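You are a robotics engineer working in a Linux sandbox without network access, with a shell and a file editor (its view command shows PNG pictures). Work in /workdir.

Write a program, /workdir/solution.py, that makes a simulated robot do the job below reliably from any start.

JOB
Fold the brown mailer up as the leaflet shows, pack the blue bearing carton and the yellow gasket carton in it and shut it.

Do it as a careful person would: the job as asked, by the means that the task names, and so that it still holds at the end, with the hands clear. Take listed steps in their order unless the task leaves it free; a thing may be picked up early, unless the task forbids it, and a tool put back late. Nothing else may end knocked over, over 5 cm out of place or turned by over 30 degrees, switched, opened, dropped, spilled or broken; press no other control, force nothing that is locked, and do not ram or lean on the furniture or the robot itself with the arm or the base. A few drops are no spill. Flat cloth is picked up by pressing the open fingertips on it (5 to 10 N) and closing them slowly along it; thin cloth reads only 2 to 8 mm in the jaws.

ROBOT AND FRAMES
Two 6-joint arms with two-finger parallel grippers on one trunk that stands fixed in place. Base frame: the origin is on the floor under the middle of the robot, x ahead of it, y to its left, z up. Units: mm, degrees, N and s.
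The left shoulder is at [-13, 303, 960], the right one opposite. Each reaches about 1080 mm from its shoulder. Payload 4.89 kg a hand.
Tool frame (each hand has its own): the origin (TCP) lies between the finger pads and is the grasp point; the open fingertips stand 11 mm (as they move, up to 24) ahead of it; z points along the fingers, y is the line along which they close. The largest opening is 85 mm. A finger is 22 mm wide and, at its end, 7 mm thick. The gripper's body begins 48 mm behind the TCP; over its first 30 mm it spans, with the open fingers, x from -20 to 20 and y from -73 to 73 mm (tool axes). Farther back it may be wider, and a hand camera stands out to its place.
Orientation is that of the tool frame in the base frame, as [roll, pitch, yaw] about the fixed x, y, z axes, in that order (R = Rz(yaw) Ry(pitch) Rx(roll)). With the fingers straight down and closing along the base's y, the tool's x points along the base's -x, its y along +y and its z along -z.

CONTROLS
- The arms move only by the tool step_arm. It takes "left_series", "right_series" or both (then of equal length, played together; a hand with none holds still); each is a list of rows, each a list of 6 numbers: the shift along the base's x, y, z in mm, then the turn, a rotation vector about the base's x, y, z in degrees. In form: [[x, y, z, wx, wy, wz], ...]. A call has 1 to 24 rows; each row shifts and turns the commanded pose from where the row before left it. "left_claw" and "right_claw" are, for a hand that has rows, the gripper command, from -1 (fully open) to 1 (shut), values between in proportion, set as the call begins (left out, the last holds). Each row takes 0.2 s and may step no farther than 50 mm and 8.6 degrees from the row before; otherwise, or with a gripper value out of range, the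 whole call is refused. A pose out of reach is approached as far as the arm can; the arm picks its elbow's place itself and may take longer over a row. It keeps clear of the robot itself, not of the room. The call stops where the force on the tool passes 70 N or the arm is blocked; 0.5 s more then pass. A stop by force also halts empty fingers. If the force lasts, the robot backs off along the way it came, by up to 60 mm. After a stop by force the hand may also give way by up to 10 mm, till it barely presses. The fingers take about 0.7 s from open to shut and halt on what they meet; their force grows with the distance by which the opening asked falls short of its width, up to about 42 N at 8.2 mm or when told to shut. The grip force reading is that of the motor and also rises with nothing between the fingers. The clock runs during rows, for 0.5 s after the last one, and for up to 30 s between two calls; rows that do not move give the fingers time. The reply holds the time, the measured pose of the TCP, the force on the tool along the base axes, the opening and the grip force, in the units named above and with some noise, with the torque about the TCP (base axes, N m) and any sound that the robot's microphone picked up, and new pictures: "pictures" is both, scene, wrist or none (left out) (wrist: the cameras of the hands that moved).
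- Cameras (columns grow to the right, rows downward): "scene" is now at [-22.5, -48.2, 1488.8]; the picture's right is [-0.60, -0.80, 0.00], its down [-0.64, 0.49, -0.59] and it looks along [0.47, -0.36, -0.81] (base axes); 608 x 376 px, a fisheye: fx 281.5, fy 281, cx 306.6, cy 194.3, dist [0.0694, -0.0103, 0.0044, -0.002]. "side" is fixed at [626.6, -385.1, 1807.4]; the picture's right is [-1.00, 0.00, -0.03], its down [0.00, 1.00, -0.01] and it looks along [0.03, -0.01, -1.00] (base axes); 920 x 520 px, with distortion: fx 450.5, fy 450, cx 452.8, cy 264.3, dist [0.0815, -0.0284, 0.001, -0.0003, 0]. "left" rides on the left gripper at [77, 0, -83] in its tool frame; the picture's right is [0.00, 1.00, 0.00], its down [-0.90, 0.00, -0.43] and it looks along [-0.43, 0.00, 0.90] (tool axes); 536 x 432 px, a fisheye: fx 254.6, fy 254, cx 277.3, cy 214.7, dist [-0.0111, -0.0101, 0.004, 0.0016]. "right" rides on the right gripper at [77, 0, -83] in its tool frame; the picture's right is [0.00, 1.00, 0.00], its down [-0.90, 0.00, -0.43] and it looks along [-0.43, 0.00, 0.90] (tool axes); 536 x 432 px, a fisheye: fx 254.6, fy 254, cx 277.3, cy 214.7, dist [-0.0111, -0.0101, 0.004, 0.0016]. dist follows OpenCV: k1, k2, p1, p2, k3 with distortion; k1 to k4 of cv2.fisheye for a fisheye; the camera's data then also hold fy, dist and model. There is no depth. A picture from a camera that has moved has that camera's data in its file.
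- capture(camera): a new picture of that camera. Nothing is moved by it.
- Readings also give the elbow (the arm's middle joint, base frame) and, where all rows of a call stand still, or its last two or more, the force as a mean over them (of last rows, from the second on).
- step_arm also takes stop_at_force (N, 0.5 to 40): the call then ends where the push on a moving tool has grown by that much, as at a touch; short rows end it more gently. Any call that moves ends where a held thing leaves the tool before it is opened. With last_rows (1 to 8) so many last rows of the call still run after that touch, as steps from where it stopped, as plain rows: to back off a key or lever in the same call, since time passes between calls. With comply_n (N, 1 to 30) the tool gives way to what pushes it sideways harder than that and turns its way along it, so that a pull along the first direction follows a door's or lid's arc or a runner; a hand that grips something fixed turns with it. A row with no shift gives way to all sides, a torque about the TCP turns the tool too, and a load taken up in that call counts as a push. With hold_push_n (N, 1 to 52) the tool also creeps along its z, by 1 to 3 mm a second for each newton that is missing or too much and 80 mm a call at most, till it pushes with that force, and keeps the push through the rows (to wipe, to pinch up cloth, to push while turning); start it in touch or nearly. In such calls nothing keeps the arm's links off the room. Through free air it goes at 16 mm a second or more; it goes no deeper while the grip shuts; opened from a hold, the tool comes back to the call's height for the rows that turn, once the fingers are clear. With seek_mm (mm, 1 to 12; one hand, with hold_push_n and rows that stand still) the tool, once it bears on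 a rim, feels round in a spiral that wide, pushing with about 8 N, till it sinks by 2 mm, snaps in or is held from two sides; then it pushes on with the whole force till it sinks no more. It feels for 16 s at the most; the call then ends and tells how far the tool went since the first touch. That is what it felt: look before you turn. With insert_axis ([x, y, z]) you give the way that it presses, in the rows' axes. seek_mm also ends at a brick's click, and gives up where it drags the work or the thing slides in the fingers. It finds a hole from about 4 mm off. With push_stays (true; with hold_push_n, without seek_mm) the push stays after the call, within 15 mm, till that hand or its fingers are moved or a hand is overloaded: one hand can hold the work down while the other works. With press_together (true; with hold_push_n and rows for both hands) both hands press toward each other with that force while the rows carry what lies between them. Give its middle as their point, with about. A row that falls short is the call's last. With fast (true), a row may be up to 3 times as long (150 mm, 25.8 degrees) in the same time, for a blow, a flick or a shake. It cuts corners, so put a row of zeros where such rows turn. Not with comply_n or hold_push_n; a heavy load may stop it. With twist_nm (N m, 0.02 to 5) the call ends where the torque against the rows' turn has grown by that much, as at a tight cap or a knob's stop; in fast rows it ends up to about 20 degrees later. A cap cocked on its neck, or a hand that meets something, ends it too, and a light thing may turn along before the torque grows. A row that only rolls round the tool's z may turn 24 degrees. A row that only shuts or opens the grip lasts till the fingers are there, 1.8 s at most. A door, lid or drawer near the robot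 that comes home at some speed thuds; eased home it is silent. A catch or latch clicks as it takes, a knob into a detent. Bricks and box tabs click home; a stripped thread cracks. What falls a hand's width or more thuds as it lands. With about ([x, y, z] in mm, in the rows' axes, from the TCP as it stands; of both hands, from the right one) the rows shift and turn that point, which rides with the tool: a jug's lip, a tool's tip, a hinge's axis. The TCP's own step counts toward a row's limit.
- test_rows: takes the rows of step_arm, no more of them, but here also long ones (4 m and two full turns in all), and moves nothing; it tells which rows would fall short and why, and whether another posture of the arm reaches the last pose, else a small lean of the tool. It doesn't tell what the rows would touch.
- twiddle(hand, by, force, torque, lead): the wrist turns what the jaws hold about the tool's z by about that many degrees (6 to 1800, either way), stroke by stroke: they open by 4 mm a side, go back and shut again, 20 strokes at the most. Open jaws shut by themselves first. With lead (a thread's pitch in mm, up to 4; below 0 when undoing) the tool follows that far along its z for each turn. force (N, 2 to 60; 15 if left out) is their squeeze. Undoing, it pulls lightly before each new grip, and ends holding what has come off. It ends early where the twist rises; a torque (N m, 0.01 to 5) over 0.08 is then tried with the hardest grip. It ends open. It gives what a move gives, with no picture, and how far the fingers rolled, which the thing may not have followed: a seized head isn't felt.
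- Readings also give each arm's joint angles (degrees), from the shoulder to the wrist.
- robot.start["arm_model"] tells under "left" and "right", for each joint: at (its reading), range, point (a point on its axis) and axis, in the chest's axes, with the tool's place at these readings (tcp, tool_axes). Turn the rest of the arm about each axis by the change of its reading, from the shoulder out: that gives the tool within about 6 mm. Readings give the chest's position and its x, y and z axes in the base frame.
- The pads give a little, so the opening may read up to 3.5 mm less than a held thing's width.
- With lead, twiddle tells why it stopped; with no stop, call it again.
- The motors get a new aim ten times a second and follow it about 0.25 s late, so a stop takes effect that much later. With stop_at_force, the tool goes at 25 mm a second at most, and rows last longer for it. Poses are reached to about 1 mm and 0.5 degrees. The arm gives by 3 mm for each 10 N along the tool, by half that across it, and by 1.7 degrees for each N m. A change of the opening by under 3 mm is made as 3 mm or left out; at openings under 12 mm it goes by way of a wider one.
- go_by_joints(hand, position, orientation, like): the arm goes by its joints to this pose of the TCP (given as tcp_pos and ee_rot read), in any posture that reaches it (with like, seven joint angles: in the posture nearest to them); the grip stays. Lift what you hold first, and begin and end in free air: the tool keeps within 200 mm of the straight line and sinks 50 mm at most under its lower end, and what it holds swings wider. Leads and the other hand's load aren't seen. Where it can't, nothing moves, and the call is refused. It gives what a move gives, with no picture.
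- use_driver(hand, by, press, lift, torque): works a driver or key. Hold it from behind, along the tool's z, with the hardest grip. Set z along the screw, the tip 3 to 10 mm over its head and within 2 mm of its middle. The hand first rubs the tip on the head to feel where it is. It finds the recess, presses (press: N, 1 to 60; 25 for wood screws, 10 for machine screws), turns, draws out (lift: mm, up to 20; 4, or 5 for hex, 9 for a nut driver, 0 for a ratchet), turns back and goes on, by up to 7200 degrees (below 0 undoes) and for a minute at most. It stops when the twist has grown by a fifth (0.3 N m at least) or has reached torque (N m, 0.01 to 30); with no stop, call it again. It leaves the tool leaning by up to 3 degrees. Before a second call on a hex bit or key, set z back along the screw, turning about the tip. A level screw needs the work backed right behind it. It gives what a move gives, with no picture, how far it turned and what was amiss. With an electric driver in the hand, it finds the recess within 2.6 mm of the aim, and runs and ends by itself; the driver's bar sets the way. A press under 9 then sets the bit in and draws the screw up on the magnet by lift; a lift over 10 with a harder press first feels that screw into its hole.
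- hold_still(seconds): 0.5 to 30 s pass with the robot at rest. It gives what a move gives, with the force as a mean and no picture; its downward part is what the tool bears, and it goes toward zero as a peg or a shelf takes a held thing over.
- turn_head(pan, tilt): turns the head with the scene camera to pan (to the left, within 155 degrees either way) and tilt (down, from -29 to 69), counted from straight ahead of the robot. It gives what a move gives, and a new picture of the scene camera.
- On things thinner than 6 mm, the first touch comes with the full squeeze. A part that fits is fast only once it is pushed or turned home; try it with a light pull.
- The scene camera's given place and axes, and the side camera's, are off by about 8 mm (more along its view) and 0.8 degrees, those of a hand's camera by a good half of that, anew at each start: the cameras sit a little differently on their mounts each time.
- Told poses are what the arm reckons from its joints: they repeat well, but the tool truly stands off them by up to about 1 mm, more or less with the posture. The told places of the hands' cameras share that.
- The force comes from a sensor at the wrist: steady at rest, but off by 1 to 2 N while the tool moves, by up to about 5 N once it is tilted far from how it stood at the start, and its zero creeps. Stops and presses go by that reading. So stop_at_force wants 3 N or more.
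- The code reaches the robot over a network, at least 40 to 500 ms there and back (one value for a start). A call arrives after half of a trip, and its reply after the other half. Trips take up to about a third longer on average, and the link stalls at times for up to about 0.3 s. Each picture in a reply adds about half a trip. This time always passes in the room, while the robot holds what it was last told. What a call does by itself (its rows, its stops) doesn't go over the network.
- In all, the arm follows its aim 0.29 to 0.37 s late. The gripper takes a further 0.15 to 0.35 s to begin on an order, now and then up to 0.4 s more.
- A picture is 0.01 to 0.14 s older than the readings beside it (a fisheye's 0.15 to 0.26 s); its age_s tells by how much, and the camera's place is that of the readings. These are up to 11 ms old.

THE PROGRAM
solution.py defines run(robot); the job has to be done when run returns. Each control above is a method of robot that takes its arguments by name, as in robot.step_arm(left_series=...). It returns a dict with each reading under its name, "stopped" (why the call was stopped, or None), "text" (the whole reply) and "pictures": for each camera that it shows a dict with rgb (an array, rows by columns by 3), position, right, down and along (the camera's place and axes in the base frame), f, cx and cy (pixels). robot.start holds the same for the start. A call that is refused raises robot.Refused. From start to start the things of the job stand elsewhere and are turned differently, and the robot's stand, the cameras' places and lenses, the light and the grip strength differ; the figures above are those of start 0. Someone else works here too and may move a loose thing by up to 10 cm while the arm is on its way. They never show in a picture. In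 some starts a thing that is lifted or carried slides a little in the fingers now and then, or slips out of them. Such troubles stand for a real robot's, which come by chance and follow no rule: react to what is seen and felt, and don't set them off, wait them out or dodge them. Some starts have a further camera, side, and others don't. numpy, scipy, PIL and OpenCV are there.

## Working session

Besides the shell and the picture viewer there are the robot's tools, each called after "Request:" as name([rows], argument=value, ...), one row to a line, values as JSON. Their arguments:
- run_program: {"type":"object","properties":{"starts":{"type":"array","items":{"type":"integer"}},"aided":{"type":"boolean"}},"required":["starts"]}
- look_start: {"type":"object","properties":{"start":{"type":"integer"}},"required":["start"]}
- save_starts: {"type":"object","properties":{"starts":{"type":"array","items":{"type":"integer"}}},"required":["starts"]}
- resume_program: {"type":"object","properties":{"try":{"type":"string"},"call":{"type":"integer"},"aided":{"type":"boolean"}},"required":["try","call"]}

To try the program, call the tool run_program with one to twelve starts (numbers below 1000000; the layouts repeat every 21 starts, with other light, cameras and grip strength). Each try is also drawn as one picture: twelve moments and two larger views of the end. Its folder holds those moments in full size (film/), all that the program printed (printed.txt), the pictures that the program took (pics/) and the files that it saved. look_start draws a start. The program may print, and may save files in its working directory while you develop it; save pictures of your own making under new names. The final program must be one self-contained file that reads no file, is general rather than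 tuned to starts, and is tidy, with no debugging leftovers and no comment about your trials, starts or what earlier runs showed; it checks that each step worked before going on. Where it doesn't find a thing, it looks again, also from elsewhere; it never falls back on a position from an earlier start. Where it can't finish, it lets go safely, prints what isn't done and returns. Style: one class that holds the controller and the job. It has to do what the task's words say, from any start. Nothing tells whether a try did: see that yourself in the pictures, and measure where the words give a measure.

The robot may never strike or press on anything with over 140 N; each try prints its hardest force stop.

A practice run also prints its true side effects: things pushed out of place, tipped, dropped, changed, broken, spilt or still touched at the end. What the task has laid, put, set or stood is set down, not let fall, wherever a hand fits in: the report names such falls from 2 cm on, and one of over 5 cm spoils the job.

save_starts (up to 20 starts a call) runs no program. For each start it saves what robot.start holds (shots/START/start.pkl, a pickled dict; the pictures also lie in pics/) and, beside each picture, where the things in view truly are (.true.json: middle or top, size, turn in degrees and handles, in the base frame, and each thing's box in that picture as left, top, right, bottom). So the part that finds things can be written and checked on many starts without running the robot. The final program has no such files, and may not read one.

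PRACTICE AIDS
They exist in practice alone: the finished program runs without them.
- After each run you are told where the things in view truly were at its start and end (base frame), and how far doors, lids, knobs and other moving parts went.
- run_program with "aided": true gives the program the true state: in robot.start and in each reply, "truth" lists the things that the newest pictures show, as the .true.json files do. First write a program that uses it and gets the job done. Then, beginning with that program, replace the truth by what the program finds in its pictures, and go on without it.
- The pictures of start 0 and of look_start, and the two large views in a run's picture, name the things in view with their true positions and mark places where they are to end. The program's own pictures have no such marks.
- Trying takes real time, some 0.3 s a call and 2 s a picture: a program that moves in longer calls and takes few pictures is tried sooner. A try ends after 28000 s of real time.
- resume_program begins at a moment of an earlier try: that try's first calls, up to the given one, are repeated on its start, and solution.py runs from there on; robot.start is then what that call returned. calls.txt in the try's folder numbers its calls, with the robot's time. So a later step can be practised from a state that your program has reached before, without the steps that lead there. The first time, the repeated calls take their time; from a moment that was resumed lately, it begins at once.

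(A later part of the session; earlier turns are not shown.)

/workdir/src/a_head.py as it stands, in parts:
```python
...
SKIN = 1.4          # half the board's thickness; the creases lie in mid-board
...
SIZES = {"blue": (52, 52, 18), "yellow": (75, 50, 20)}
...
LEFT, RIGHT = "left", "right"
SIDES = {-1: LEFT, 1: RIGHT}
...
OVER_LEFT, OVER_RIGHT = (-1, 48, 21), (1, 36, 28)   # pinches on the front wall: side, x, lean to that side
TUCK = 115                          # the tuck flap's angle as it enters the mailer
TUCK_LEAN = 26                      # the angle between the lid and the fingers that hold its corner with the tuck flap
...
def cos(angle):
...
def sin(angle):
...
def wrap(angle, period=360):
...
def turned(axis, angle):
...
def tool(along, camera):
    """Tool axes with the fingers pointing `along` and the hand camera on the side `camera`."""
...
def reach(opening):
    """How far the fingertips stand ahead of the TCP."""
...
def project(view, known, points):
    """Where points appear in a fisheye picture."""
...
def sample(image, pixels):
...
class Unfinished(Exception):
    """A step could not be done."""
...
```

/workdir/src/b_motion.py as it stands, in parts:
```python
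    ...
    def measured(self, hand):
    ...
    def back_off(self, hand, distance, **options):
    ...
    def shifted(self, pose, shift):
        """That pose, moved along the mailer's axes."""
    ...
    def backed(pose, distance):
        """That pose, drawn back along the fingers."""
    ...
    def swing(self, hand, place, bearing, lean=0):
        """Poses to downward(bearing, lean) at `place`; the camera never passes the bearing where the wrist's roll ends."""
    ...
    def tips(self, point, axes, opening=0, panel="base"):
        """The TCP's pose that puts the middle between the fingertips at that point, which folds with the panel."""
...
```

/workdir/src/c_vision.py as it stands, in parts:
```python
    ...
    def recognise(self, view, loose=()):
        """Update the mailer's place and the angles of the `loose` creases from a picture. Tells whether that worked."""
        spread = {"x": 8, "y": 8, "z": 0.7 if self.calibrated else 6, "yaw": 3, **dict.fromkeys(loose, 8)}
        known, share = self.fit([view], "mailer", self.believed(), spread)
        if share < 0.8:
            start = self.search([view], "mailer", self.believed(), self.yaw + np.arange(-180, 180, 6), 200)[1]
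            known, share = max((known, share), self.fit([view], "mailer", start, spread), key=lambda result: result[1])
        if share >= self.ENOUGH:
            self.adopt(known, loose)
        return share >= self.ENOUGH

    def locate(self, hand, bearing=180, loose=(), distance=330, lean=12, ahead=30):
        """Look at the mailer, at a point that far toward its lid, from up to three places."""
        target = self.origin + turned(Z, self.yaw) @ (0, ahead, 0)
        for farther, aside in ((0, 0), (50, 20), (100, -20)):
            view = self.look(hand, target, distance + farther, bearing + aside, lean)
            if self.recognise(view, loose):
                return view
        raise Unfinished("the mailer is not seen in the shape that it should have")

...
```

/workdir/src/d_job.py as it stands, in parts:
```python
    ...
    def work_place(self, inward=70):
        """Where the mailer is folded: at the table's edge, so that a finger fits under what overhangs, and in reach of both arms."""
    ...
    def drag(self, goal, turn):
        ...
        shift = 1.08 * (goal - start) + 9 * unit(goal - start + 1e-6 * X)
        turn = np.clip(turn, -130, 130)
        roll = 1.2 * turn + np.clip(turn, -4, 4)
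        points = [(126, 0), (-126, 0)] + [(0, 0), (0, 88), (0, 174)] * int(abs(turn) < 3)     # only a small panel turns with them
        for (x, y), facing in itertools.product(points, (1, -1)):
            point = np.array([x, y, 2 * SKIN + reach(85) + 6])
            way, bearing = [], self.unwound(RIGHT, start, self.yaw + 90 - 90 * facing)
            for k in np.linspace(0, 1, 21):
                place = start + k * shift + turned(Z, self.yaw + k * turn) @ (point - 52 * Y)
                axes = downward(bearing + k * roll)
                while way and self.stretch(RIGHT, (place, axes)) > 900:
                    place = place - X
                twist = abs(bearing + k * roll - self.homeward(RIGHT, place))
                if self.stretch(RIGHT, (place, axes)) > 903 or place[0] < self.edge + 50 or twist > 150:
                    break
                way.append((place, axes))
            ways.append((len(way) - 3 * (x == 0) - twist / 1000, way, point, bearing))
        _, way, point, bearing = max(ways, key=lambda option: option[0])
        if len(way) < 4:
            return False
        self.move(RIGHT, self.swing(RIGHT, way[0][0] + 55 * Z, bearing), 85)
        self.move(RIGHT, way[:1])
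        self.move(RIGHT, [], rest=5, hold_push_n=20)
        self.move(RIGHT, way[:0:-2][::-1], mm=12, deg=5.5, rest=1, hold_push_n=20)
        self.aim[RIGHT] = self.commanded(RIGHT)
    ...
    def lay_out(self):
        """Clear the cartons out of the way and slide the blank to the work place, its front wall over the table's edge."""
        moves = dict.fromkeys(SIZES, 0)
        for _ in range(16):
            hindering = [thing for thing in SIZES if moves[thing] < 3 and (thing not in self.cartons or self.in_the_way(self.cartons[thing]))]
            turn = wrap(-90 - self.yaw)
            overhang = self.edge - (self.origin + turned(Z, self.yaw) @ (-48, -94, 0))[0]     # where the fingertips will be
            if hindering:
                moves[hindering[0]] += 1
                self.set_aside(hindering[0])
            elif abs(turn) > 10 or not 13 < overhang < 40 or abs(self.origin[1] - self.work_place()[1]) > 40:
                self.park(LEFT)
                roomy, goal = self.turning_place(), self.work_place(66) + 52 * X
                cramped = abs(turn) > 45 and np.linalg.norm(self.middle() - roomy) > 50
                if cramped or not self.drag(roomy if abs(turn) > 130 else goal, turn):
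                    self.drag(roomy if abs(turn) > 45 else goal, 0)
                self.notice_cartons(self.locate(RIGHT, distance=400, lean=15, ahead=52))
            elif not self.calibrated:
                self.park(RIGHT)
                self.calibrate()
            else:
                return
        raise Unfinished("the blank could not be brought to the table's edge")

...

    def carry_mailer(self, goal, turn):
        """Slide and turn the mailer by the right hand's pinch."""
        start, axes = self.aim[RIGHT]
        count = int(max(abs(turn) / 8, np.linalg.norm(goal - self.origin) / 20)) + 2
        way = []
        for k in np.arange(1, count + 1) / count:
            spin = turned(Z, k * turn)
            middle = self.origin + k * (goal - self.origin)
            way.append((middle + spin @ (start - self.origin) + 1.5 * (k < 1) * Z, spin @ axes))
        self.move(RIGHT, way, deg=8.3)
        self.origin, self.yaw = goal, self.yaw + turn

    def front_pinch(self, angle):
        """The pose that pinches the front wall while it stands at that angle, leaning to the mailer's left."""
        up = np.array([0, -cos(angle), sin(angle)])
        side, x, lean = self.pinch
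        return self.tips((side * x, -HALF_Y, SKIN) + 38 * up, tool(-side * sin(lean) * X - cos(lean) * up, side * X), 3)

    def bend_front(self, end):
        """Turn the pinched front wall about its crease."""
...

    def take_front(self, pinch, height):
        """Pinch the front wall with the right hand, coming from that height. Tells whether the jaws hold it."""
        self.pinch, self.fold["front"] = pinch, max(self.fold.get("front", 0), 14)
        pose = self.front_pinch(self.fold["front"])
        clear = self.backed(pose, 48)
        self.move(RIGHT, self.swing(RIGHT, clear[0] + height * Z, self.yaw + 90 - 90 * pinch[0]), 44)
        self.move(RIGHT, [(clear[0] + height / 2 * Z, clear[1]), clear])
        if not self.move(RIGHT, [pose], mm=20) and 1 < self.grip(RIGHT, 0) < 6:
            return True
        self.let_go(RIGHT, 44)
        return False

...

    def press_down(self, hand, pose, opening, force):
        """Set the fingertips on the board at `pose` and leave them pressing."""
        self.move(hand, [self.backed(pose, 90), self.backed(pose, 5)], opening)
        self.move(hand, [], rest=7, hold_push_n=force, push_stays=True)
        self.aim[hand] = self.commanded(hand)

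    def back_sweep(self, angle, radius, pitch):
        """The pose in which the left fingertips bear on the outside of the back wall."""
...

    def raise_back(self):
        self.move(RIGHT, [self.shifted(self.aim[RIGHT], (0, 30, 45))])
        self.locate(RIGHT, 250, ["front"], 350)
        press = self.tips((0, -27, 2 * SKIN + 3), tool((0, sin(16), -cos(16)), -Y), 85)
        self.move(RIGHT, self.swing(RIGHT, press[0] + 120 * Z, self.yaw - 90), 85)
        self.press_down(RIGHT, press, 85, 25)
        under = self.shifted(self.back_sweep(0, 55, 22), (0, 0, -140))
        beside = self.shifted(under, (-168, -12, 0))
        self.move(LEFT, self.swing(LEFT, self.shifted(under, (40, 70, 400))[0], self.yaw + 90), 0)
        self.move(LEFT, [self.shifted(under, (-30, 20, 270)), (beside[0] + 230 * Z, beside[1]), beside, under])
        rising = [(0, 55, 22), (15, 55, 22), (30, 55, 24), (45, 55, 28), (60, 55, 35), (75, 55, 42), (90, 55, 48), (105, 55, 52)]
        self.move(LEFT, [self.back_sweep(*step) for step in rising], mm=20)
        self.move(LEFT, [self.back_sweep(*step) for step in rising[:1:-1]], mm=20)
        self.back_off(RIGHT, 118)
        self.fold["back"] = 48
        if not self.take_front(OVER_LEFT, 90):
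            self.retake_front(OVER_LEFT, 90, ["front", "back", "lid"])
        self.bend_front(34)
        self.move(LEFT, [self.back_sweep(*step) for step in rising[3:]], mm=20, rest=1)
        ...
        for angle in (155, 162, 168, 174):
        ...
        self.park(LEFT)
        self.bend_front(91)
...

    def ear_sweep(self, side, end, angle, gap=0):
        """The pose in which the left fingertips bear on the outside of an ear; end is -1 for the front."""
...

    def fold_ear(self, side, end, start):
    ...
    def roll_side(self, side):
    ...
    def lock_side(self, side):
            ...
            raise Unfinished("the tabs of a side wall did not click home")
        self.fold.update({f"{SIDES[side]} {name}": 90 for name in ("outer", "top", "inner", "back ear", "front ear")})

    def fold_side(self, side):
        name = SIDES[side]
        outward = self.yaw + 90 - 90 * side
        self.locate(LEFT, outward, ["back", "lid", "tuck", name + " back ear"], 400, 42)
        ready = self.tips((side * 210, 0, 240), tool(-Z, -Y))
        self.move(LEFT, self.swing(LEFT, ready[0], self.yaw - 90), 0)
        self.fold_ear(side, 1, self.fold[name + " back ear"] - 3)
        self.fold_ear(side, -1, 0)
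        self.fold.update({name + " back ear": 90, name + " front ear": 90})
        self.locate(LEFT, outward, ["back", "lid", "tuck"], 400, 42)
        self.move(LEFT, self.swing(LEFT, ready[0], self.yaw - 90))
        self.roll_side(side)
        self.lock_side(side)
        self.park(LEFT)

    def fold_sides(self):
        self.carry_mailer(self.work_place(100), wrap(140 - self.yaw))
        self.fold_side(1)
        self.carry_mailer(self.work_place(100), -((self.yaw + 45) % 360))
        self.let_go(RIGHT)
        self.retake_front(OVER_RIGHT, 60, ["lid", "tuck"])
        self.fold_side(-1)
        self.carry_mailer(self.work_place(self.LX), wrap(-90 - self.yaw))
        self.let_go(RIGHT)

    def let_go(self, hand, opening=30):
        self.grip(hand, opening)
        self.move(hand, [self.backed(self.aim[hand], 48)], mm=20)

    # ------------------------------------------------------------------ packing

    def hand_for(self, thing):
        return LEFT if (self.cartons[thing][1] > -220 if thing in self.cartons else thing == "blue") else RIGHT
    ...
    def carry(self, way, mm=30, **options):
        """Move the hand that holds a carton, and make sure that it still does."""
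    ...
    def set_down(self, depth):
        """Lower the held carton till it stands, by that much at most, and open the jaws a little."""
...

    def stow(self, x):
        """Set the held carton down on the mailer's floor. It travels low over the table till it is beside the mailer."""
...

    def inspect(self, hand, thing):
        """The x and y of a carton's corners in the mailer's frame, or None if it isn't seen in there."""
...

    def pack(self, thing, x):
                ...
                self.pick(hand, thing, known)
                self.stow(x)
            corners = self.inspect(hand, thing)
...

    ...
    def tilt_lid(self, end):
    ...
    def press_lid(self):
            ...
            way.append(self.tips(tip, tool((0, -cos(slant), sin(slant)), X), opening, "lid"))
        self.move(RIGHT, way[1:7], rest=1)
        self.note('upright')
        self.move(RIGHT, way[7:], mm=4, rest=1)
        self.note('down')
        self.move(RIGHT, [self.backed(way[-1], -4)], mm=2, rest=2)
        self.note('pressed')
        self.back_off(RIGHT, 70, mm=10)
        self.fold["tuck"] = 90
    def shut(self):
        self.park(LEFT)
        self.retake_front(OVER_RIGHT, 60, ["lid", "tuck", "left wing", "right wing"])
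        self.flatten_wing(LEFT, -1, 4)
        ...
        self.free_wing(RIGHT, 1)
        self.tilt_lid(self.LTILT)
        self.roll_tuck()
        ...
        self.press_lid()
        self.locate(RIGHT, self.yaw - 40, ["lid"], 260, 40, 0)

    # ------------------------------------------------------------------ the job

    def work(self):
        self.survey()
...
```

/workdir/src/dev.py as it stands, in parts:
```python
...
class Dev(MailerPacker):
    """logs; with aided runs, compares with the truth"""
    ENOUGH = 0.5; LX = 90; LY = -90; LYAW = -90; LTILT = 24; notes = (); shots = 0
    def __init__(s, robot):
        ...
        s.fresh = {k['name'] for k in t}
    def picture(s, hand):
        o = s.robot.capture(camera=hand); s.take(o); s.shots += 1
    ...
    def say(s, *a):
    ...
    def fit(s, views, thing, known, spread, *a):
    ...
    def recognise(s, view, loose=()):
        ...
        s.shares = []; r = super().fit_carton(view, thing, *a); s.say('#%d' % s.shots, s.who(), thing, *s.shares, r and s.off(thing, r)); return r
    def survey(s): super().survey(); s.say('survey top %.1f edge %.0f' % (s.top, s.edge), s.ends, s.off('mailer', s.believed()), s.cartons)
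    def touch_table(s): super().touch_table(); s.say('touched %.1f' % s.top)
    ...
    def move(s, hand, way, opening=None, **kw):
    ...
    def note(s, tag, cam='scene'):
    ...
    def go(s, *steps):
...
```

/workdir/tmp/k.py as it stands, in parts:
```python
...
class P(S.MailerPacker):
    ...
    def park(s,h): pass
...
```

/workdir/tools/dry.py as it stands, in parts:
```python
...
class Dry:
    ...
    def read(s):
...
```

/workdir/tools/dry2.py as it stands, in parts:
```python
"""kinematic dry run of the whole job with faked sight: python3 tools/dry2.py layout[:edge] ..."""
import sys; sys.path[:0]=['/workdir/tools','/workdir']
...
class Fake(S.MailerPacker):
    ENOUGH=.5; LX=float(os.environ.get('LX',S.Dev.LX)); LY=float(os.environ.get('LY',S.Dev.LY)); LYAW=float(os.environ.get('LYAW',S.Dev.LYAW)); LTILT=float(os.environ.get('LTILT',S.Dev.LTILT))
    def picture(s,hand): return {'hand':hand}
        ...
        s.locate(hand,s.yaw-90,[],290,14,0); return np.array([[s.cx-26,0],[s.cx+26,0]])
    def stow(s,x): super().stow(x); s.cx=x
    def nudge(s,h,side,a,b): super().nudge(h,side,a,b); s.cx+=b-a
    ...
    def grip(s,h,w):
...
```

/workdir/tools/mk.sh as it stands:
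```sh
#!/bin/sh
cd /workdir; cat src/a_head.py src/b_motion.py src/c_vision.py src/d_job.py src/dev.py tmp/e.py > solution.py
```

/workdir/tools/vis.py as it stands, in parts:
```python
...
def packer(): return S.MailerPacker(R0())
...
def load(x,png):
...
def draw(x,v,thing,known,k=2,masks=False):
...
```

```bash
cd /workdir; export PYTHONPATH=tools:$PYTHONPATH; cat runs/049_start14/log.txt; python3 tools/m.py tmp/m.png 400 $(ls runs/049_start14/pics/*right.png | tail -2)
```

```text
c2 upright 785 -133 741 y-90 T0 bw=91 llw=103 lwt=88 l=70 riw=101 rlw=94 rwt=78 tf=104 |L 1 -0 -1 72.6 |R -0 -1 3 35.7
c4 down 785 -133 741 y-90 T0 bw=91 llw=103 lwt=88 l=88 riw=101 rlw=94 rwt=78 tf=92 |L 1 -0 -1 72.6 |R 0 -0 4 35.7
c6 pressed 785 -133 741 y-90 T0 bw=91 llw=103 lwt=88 riw=101 rlw=94 rwt=78 tf=89 |L 1 0 -0 72.6 |R -0 0 2 35.7
c8 released 785 -133 741 y-90 T0 bw=91 llw=103 lwt=88 riw=101 rlw=94 rwt=78 tf=89 |L 1 -0 -0 72.6 |R -0 0 1 35.7
c9 later 785 -133 741 y-90 T0 bw=91 llw=103 lwt=88 riw=101 rlw=94 rwt=78 tf=89 |L 1 -0 -0 72.6 |R -0 0 1 35.7
c15 end 785 -133 741 y-90 T0 bw=91 liw=92 llw=103 lwt=88 rlw=94 rwt=78 tf=89 |L 0 -0 0 72.6 |R -1 -1 1 35.7
```

View /workdir/tmp/m.png

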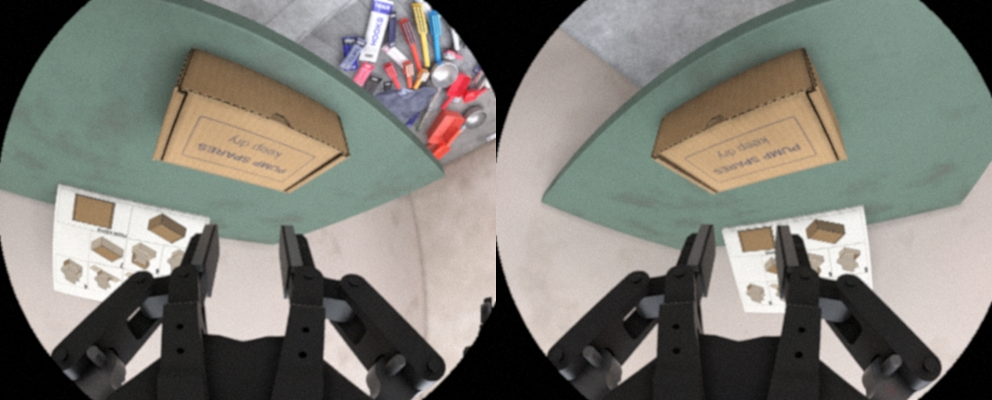

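```bash
cd /workdir
cat tools/vis.py
```

```text
"""helpers to try the vision on saved pictures"""
import sys; sys.path[:0]=['/workdir/tools','/workdir']
import numpy as np, cv2, json, glob, pickle, time, solution as S
np.set_printoptions(precision=1,suppress=True,linewidth=200)
class R0:
    start={h+k:v for h in('left','right') for k,v in(('_ee_rot',[0,0,0]),('_tcp_pos',[0,0,0]))}
def packer(): return S.MailerPacker(R0())
def truth(*files):
    T={}
    for f in files:
        for t in json.load(open(f))['things']: T[t['name']]=t
    return T
def load(x,png):
    c=json.load(open(png[:-4]+'.json')); c={k:np.array(v) if isinstance(v,list) else v for k,v in c.items()}
    c['rgb']=cv2.imread(png)[...,::-1].copy(); c['hand']='left' if 'left' in png else 'right'; return x.classify(c)
def draw(x,v,thing,known,k=2,masks=False):
    im=v['rgb'][...,::-1].copy()
    if masks:
        im=(im*.5).astype(np.uint8)
        for n,c in(('table',(0,110,0)),('mailer',(0,60,120)),('blue',(120,0,0)),('yellow',(0,120,120))): im[v[n]]+=np.array(c,np.uint8)
        im[~v['open']]=0
    im=cv2.resize(im,None,fx=k,fy=k,interpolation=cv2.INTER_CUBIC)
    if known:
        known={**x.mounts,**known}
        for (o,h),a,t in zip(S.SOLIDS[thing].values(),*S.placed(thing,known)):
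            o=np.array(o,float); o=np.concatenate([o[i]+(o[(i+1)%len(o)]-o[i])*np.linspace(0,1,6)[:,None] for i in range(len(o))])
            u=S.project(v,known,np.c_[o,np.full(len(o),h)]@a.T+t); cv2.polylines(im,[np.round(((u+.5)*k-.5)*16).astype(np.int32)],True,(255,0,255),1,cv2.LINE_AA,4)
        r,p,n,_=x.edges(v,thing,known,3)
        for q in p: cv2.circle(im,tuple(np.round(((q+.5)*k-.5)*16).astype(int)),16,(0,255,255),-1,cv2.LINE_AA,4)
    return im
```

```bash
cd /workdir; export PYTHONPATH=tools:$PYTHONPATH; cat > tmp/v1.py <<'E'
from vis import *
x=packer(); x.mounts=dict(zip(x.mounts,[2.4,-2.1,8.7,-0.1,-0.2,0.2,-2.3,-0.5,-3,0.3,0.1,-0.1])); P='runs/048_start1/pics/'
load(x,P+'006_left.png'); load(x,P+'009_right.png')
R={f'right {n}':90 for n in("outer","top","inner","back ear","front ear")}
k={'x':743,'y':-119,'z':740,'yaw':-45,'front':90,'back':88,'lid':0,'tuck':0,'left back ear':-21,**R}
ims=[]
for f,kk in(('215_right.png',k),('221_left.png',k),('236_left.png',{**k,'left back ear':90,'left front ear':90})):
    v=load(x,P+f); ims.append(draw(x,v,'mailer',kk,1,True))
    print(x.fit([v],'mailer',kk,{'x':8,'y':8,'z':.7,'yaw':3,'back':8,'lid':8,'tuck':8})[1])
cv2.imwrite('tmp/v.png',np.vstack([np.hstack(ims),np.hstack([cv2.imread(P+f) for f in('215_right.png','221_left.png','236_left.png')])]))
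E
python3 tmp/v1.py
```

```text
0.9825581395348837
0.8461538461538461
0.9210526315789473
```

View /workdir/tmp/v.png

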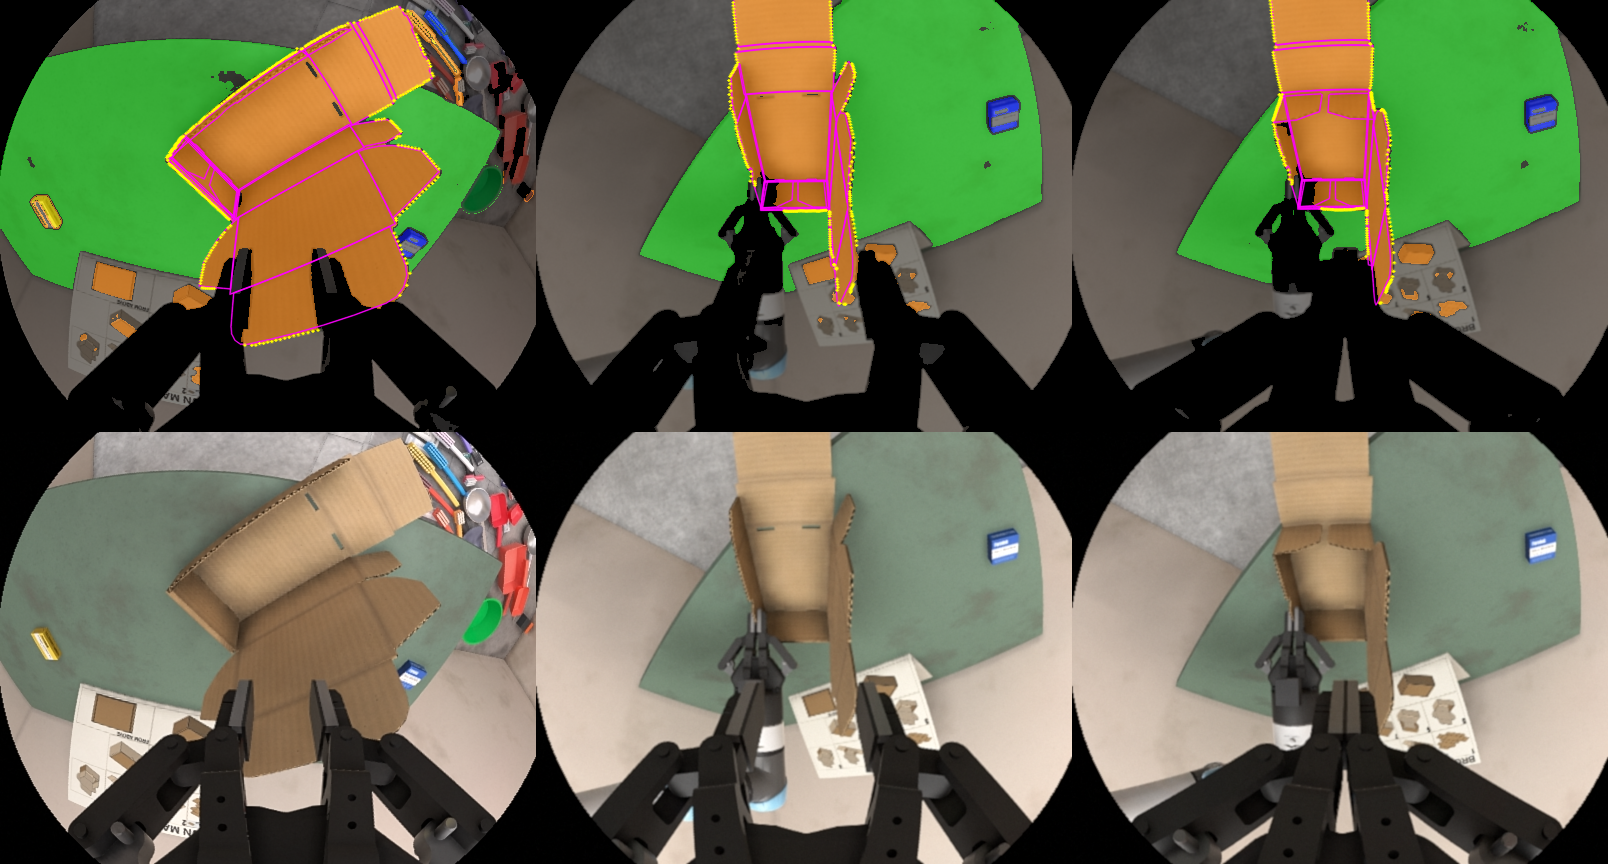

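```bash
cd /workdir; cp -r src tmp/src_048; python3 - <<'E'
p='src/d_job.py'; s=open(p).read()
def sub(a,b,new):
    global s
    i=s.index(a); j=s.index(b,i); s=s[:i]+new+s[j:]
def rep(a,b):
    global s
    assert s.count(a)==1,(a,s.count(a)); s=s.replace(a,b)

rep('''                place = start + k * shift + turned(Z, self.yaw + k * turn) @ (point - 52 * Y)
''','''                place = wanted = start + k * shift + turned(Z, self.yaw + k * turn) @ (point - 52 * Y)
''')
rep("len(way) - 3 * (x == 0) - twist / 1000","len(way) - 3 * (x == 0) - (wanted - place)[0] / 12 - twist / 1000")

sub("    def carry_mailer(","    def front_pinch(",'''    def carry_mailer(self, inward, yaw):
        """Slide and turn the mailer by the right hand's pinch, to a yaw between -90 and 140."""
        for _ in range(3):
            goal, turn = self.work_place(inward), yaw - wrap(self.yaw - 25) - 25
            start, axes = self.aim[RIGHT]
            count = int(max(abs(turn) / 8, np.linalg.norm(goal - self.origin) / 20)) + 2
            way = []
            for k in np.arange(1, count + 1) / count:
                spin = turned(Z, k * turn)
                middle = self.origin + k * (goal - self.origin)
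                way.append((middle + spin @ (start - self.origin) + 1.5 * (k < 1) * Z, spin @ axes))
            if not self.move(RIGHT, way, deg=8.3, laden=True) and self.reading["right_opening"] > 1:
                self.origin, self.yaw = goal, yaw
                return
            self.let_go(RIGHT, 44)
            loose = [] if "right inner" in self.fold else ["front"]
            self.fold.update(dict.fromkeys(loose, 52))
            self.retake_front(self.pinch, 200, loose)
            self.upright_front()
        raise Unfinished("the mailer could not be turned")

''')
sub("    def take_front(","    def press_down(",'''    def upright_front(self):
        """Stand the pinched front wall upright, its crease on the table."""
        self.bend_front(91)
        self.move(RIGHT, [], rest=8, hold_push_n=6)
        self.aim[RIGHT] = self.measured(RIGHT)
        self.move(RIGHT, [self.backed(self.aim[RIGHT], 1.8)])

    def take_front(self, pinch, height):
        """Pinch the front wall with the right hand, coming from that height. Tells whether the jaws hold it."""
        self.pinch, self.fold["front"] = pinch, max(self.fold.get("front", 0), 14)
        pose = self.front_pinch(self.fold["front"])
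        clear = self.backed(pose, 48)
        self.move(RIGHT, self.swing(RIGHT, clear[0] + height * Z, self.yaw + 90 - 90 * pinch[0]), 44)
        self.move(RIGHT, [(clear[0] + height / 2 * Z, clear[1]), clear])
        if not self.move(RIGHT, [pose], mm=20) and 1 < self.grip(RIGHT, 0) < 6:
            return True
        self.let_go(RIGHT, 44)
        return False

    def retake_front(self, pinch, bearing, loose):
        """Look at the mailer from that bearing and pinch its front wall."""
        for _ in range(3):
            self.locate(RIGHT, bearing, loose, lean=25)
            if self.take_front(pinch, 60 if self.fold["front"] > 80 else 90):
                return
        raise Unfinished("the front wall could not be pinched")

    def raise_front(self):
        """Pinch the front wall where it overhangs the table, fold it up and turn the back wall out over the edge."""
        for _ in range(3):
            self.lay_out()
            if self.take_front(OVER_LEFT, 170):
                break
            self.fold["front"] = 0
            self.locate(RIGHT, distance=400, ahead=52)
        else:
            raise Unfinished("the front wall could not be pinched")
        self.bend_front(100)
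        self.bend_front(90)
        self.carry_mailer(78, 54)
        self.bend_front(47)
        self.let_go(RIGHT)

''')
sub("    def raise_back(","    def ear_sweep(",'''    def reach_under_back(self):
        """Take the left fingertips round the lid and under the back wall."""
        under = self.shifted(self.back_sweep(0, 55, 22), (0, 0, -140))
        beside = self.shifted(under, (-168, -12, 0))
        self.move(LEFT, self.swing(LEFT, self.shifted(under, (40, 70, 400))[0], self.yaw + 90), 0)
        self.move(LEFT, [self.shifted(under, (-30, 20, 270)), (beside[0] + 230 * Z, beside[1]), beside, under])

    def raise_back(self):
        """Crease the back wall while the right hand presses the base down, then fold it over till it stays upright."""
        self.move(RIGHT, [self.shifted(self.aim[RIGHT], (0, 30, 45))])
        self.locate(RIGHT, 250, ["front"], 350)
        press = self.tips((0, -27, 2 * SKIN + 3), tool((0, sin(16), -cos(16)), -Y), 85)
        self.move(RIGHT, self.swing(RIGHT, press[0] + 120 * Z, self.yaw - 90), 85)
        self.press_down(RIGHT, press, 85, 25)
        self.reach_under_back()
        self.move(LEFT, [self.back_sweep(*step) for step in BACK_SWEEP[:8]], mm=20)
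        self.move(LEFT, [self.back_sweep(*step) for step in BACK_SWEEP[7:1:-1]], mm=20)
        self.back_off(RIGHT, 118)
        self.fold["back"] = 52
        self.retake_front(OVER_LEFT, 250, ["front", "back", "lid"])
        for attempt in range(3):
            if attempt:
                self.park(LEFT)
                self.carry_mailer(78, 54)
                self.reach_under_back()
                self.move(LEFT, [self.back_sweep(*step) for step in BACK_SWEEP[:3]], mm=20)
            self.overfold_back()
            self.carry_mailer(100, 140)
            self.look_from_side(1, ["back", "right back ear"])
            if self.fold["back"] > 85:
                return
        raise Unfinished("the back wall does not stay upright")

    def overfold_back(self):
        """A crease keeps six tenths of its fold, once it has been held for a while."""
        self.bend_front(34)
        for steps in (BACK_SWEEP[3:8], BACK_SWEEP[8:]):
            self.move(LEFT, [self.back_sweep(*step) for step in steps], mm=20, rest=1)
        for angle in (155, 162, 168, 174):
            self.move(LEFT, [self.back_sweep(angle, 55 - (angle - 155) * 0.3, 74)], mm=6, rest=1)
            self.note('deep%d' % angle)
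        self.robot.hold_still(seconds=25)
        self.note('held')
        self.move(LEFT, [self.back_sweep(a, 50, min(a / 2 - 5, 70)) for a in range(160, 69, -10)], mm=10)
        self.move(LEFT, [self.shifted(self.back_sweep(60, 50, 28), (20, 70, 20))])
        self.park(LEFT)
        self.upright_front()
        self.fold.update({"back": 90, "lid": -6, "left back ear": -33, "right back ear": -33})

    def look_from_side(self, side, loose):
        return self.locate(LEFT, self.yaw + 90 - 90 * side, ["lid", "tuck", *loose], 400, 42)

''')
rep('''        self.fold.update({f"{SIDES[side]} {name}": 90 for name in ("outer", "top", "inner", "back ear", "front ear")})
''','''        self.fold.update({f"{SIDES[side]} {name}": 90 for name in ("outer", "top", "inner")}, back=90)
''')
sub("    def fold_side(","    def let_go(",'''    def fold_side(self, side):
        """Fold both ears of a side in, roll the side wall over them and lock its tabs in the base."""
        ready = self.tips((side * 210, 0, 240), tool(-Z, -Y))[0]
        ears = {end: f"{SIDES[side]} {name} ear" for end, name in ((1, "back"), (-1, "front"))}
        flat = {ear: self.fold.get(ear, 0) for ear in ears.values()}
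        for _ in range(3):
            self.move(LEFT, self.swing(LEFT, ready, self.yaw - 90), 0)
            for end, ear in ears.items():
                self.fold_ear(side, end, flat[ear] - 3)
                self.fold[ear] = 90
            view = self.look_from_side(side, ["back"])
            ears = {end: ear for end, ear in ears.items() if self.rather(view, {ear: flat[ear]})}
            if not ears:
                break
        else:
            raise Unfinished("an ear does not stay folded in")
        self.move(LEFT, self.swing(LEFT, ready, self.yaw - 90))
        self.roll_side(side)
        self.lock_side(side)
        self.park(LEFT)

    def fold_sides(self):
        self.fold_side(1)
        self.carry_mailer(100, -45)
        self.let_go(RIGHT)
        self.retake_front(OVER_RIGHT, 190, ["lid", "tuck"])
        self.look_from_side(-1, ["left back ear"])
        self.fold_side(-1)
        self.carry_mailer(90, -90)
        self.let_go(RIGHT)

''')
sub("    def stow(","    def inspect(",'''    def stow(self, thing, x):
        """Set the held carton down on the mailer's floor. It travels low over the table till it is beside the mailer."""
        hand, width = self.held
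        side = -1 if hand == LEFT else 1
        beside = self.tips((side * 200, -12, 15), tool(-Z, -Y), width)
        self.carry(self.swing(hand, beside[0], self.yaw - 90))
        self.carry([self.shifted(beside, (0, 0, 75)), self.tips((x, -12, 90), tool(-Z, -Y), width)], rest=2)
        view = self.picture(hand)
        slid = self.slid(view, thing)
        if not self.recognise(view):
            self.locate(hand, self.yaw - 90, distance=300, lean=20, ahead=0)
        low = self.tips((x, np.clip(3 + slid, -25, 12), 2 * SKIN + 4.5), tool(-Z, -Y), width)
        self.carry([self.backed(low, 80), self.backed(low, 25)], 20)
        self.set_down(28)
        self.move(hand, [self.backed(low, 75), self.shifted(low, (0, -12, 100))], mm=25)

''')
rep("self.stow(x)","self.stow(thing, x)")
rep('''self.retake_front(OVER_RIGHT, 60, ["lid", "tuck", "left wing", "right wing"])''','''self.retake_front(OVER_RIGHT, 190, ["lid", "tuck", "left wing", "right wing"])''')
rep("self.tilt_lid(self.LTILT)","self.tilt_lid(24)")
rep('''        self.move(RIGHT, way[1:7], rest=1)
        self.note('upright')
        self.move(RIGHT, way[7:], mm=4, rest=1)
        self.note('down')
        self.move(RIGHT, [self.backed(way[-1], -4)], mm=2, rest=2)
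        self.note('pressed')
''','''        self.move(RIGHT, way[1:7], rest=1)
        self.move(RIGHT, [*way[7:], self.backed(way[-1], -4)], mm=3, rest=3)
''')
rep('''        self.locate(RIGHT, self.yaw - 40, ["lid"], 260, 40, 0)
''','''        view = self.locate(RIGHT, self.yaw - 50, ["lid"], 260, 45, 0)
        if self.fold["lid"] < 86 or self.rather(view, {"lid": 50, "tuck": 55}):
            raise Unfinished("the lid does not stay shut")
''')
sub("    def work(self):","        self.park(RIGHT)\n\n",'''    def give_up(self):
        """Set down what is held, let go of the mailer and take both hands away."""
        with contextlib.suppress(Unfinished, self.robot.Refused):
            if self.held:
                self.set_down(self.aim[self.held[0]][0][2] - self.top)
        for hand in self.aim:
            with contextlib.suppress(Unfinished, self.robot.Refused):
                if self.top and self.aim[hand][0][2] < self.top + 200:
                    self.let_go(hand, np.clip(self.reading[hand + "_opening"] + 20, 44, 85))
                    self.park(hand)

    def work(self):
        steps = [(self.survey, "finding the things"), (self.touch_table, "feeling the table"),
                 (self.raise_front, "folding the front wall"), (self.raise_back, "folding the back wall"),
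                 (self.fold_sides, "folding the side walls"), (self.pack_both, "packing the cartons"), (self.shut, "shutting the lid")]
        while steps:
            try:
                steps[0][0]()
            except (Unfinished, self.robot.Refused) as error:
                self.give_up()
                return print(f"Stopped: {error}. Not done: {', '.join(name for _, name in steps)}.")
            del steps[0]
''')
s=s.rstrip()
assert s.endswith("        self.park(RIGHT)")
s=s[:-len("        self.park(RIGHT)")]+'''        print("The mailer is folded, packed and shut.")


'''
rep('''            raise Unfinished("the lid does not stay shut")
''','''            raise Unfinished("the lid does not stay shut")
        self.park(RIGHT)
''')
open(p,'w').write(s)

p='src/a_head.py'; s=open(p).read()
rep('''TUCK = 115 ''','''# How the left fingertips sweep the back wall up: its angle, their distance from the crease, their pitch.
BACK_SWEEP = [(0, 55, 22), (15, 55, 22), (30, 55, 24), (45, 55, 28), (60, 55, 35), (75, 55, 42), (90, 55, 48), (105, 55, 52),
              (116, 55, 56), (130, 55, 60), (145, 55, 66)]
TUCK = 115 ''')
open(p,'w').write(s)

p='src/c_vision.py'; s=open(p).read()
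s=s.replace("self.ENOUGH","0.6")
rep('''    def locate(self, hand''','''    def rather(self, view, angles):
        """Whether a picture fits the mailer with its creases at these angles better than the shape believed."""
        believed, other = (self.fit([view], "mailer", {**self.believed(), **change}, dict.fromkeys(angles, 5), (6, 4, 3))[1] for change in ({}, angles))
        return other > believed

    def locate(self, hand''')
s=s.rstrip()+'''

    def slid(self, view, thing):
        """How far the held carton has slid in the fingers toward the hand camera, judged by its nearer end."""
        hand, width = self.held
        place, axes = self.aim[hand]
        along = np.arange(-20, 76)
        points = np.dstack([*np.meshgrid(along, np.arange(-20, 21)), np.full((41, len(along)), reach(width) + 4.5)])
        seen = sample(view[thing], project(view, self.mounts, place + points @ axes.T)).mean(0) > 0.25
        return along[seen].max() - SIZES[thing][0] / 2 if seen.any() else 0

'''
open(p,'w').write(s)

p='src/dev.py'; s=open(p).read()
rep("    ENOUGH = 0.5; LX = 90; LY = -90; LYAW = -90; LTILT = 24; notes","    notes")
rep("    def survey(s):",'''    def rather(s, view, angles):
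        s.shares = []; r = super().rather(view, angles); s.say('  rather', *map(short, angles), *s.shares, r); return r
    def slid(s, *a): r = super().slid(*a); s.say('  slid', r); return r
    def give_up(s):
        import traceback; s.say('GIVING UP', *[l.split(', in ')[-1] for l in traceback.format_exc().splitlines() if 'File' in l], traceback.format_exc()[-120:]); s.note('stuck'); super().give_up()
    def survey(s):''')
open(p,'w').write(s)
E
cat > tmp/e.py <<'E'
def run(robot):
    Dev.notes=('raise_front','overfold_back','raise_back','roll_side','lock_side','fold_sides','pack_both','roll_tuck','lower_lid','press_lid')
    Dev(robot).go()
E
tools/mk.sh; export PYTHONPATH=tools:$PYTHONPATH; python3 tmp/k.py
python3 - <<'E'
s=open('tools/dry2.py').read()
s=s.replace(s[s.index("    ENOUGH=.5;"):s.index("    def picture(")],"    def note(s,*a): pass\n    def rather(s,*a): return False\n    def slid(s,*a): return 0\n")
s=s.replace("def stow(s,x): super().stow(x)","def stow(s,t,x): super().stow(t,x)")
open('tools/dry2.py','w').write(s)
E
grep -n "hold_still\|def " tools/dry.py | head -30
cat > tmp/v2.py <<'E'
from vis import *
from scipy.spatial.transform import Rotation
for run,m in(('048_start1',[2.4,-2.1,8.7,-0.1,-0.2,0.2,-2.3,-0.5,-3,0.3,0.1,-0.1]),('048_start14',[1.3,-2.2,4.9,-0.6,0.2,0.1,4.2,2.2,-5.8,0.1,0.1,-0.3])):
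    x=packer(); x.mounts=dict(zip(x.mounts,m)); P=f'runs/{run}/pics/'
    F=sorted(f for f in glob.glob(P+'*.png') if ('left' in f or 'right' in f) and '000' not in f)
    load(x,F[0]); load(x,F[1])
    for n,t,w in((24,'blue',52),(33 if run[-1]=='1' else 32,'yellow',50)):
        v=load(x,F[n-1]); a=np.column_stack([v['right'],v['down'],v['along']])@np.linalg.inv(np.array([[0,1,0],[-.9,0,-.43],[-.43,0,.9]]).T); a=Rotation.from_matrix(a).as_matrix()
        x.held=v['hand'],w; x.aim[v['hand']]=(v['position']-a@S.CAMERA,a); print(run,t,x.slid(v,t))
E
python3 tmp/v2.py
```

```text
[(1, 110), (2, 179), (3, 105), (4, 5), (5, 1)] 0
7:    def cloud(s):
17:    def __init__(s,edge):
22:    def reset(s): s.m={}; s.bad={}; s.box={}; s.hit={}
23:    def read(s):
28:    def step_arm(s,**k):
59:    def capture(s,camera): return {'pictures':{}}
60:    def report(s,tag):
048_start1 blue 0.0
048_start1 yellow -19.5
048_start14 blue 0.0
048_start14 yellow -0.5
```

```bash
cd /workdir; export PYTHONPATH=tools:$PYTHONPATH; sed -i 's/^    def capture(s,camera): return {.pictures.:{}}/&\n    def hold_still(s,seconds): s.t+=seconds; return s.read()/' tools/dry.py; Q=1 python3 tools/dry2.py 0 10 14:693 | cut -c1-200
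```

```text
Traceback (most recent call last):
  File "/workdir/tools/dry2.py", line 58, in <module>
    k,_,e=a.partition(':'); go(int(k),int(e) if e else None,os.environ.get('UPTO'),bool(os.environ.get('Q')))
                            ~~^^^^^^^^^^^^^^^^^^^^^^^^^^^^^^^^^^^^^^^^^^^^^^^^^^^^^^^^^^^^^^^^^^^^^^^^^^^^^^^
  File "/workdir/tools/dry2.py", line 50, in go
    getattr(x,n)()
    ~~~~~~~~~~~~^^
  File "/workdir/solution.py", line 813, in raise_front
    self.carry_mailer(78, 54)
    ~~~~~~~~~~~~~~~~~^^^^^^^^
  File "/workdir/tools/dry2.py", line 39, in carry_mailer
    def carry_mailer(s,p,t): s.robot.held=s.aim['right']; super().carry_mailer(p,t); s.robot.held=None
                                                          ~~~~~~~~~~~~~~~~~~~~^^^^^
  File "/workdir/solution.py", line 757, in carry_mailer
    raise Unfinished("the mailer could not be turned")
solution.Unfinished: the mailer could not be turned
```

```bash
cd /workdir; export PYTHONPATH=tools:$PYTHONPATH; sed -n 17,32p tools/dry.py; sed -i "s/self.w\[h\]/max(2.6,self.w[h])/" tools/dry.py; grep -n "_opening" tools/dry.py
```

```text
    def __init__(s,edge):
        s.edge=edge; s.q={}; s.cmd={}; s.w={'left':85,'right':85}; s.t=0
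        for h,y in(('left',330),('right',-480)):
            s.cmd[h]=(np.array([edge-40,y,1040.]),frame((0,0,-1),x=(-1,0,0))); s.q[h]=A[h].ik(*s.cmd[h],A[h].at,200)[0]
        s.reset(); s.start=s.read(); s.start['arm_model']=pickle.load(open('/workdir/shots/0/start.pkl','rb'))['arm_model']
    def reset(s): s.m={}; s.bad={}; s.box={}; s.hit={}
    def read(s):
        o={'heard':'click','stopped':None,'clock':round(s.t,1),'text':'','pictures':{},'chest position':[0,0,960],'chest axes':np.eye(3).tolist()}
        for h in s.q:
            p,R=s.cmd[h]; o[h+'_tcp_pos']=list(p); o[h+'_ee_rot']=list(Rot.from_matrix(R).as_euler('xyz',degrees=True)); o[h+'_force']=[0,0,0]; o[h+'_wrist_torque']=[0,0,0]; o[h+'_gripper_force']=0; o[h+'_opening']=max(s.w[h],1.); q=s.q[h]; o[h+'_joint angles']=[q[0],q[1],0,*q[2:]]
        return o
    def step_arm(s,**k):
        for h in s.q:
            if h+'_claw' in k: s.w[h]=42.5*(1-k[h+'_claw'])
            for r in k.get(h+'_series',[]):
                assert np.linalg.norm(r[:3])<=50 and np.linalg.norm(r[3:])<=8.6
26:            p,R=s.cmd[h]; o[h+'_tcp_pos']=list(p); o[h+'_ee_rot']=list(Rot.from_matrix(R).as_euler('xyz',degrees=True)); o[h+'_force']=[0,0,0]; o[h+'_wrist_torque']=[0,0,0]; o[h+'_gripper_force']=0; o[h+'_opening']=max(s.w[h],1.); q=s.q[h]; o[h+'_joint angles']=[q[0],q[1],0,*q[2:]]
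```

```bash
cd /workdir; export PYTHONPATH=tools:$PYTHONPATH; sed -i "s/max(s.w\[h\],1.)/max(s.w[h],2.6)/" tools/dry.py; Q=1 python3 tools/dry2.py 0 10 14:693 | cut -c1-200
```

```text
0 edge 588 t578 l err0 jump19 gap33 margin17 r err0 jump15 gap51 margin16 ['pick blue lean0 w52', 'drag 24/24 230mm', 'pick blue lean0 w52', 'pick yellow lean0 w50']
10 edge 584 t608 l err0 jump20 gap41 margin12 r err0 jump14 gap51 margin13 ['pick blue lean0 w52', 'drag 0/0 110mm', 'drag 130/167 0mm', 'drag 37/37 54mm', 'pick blue lean0 w52', 'pick yellow lean0 w5
14 edge 693 t644 l err0 jump18 gap38 margin5 r err0 jump16 gap51 margin14 ['pick blue lean0 w52', 'drag 0/0 67mm', 'drag -124/-137 0mm', 'drag 0/-14 0mm', 'drag 0/0 75mm', 'drag -14/-14 0mm', 'pick bl
```

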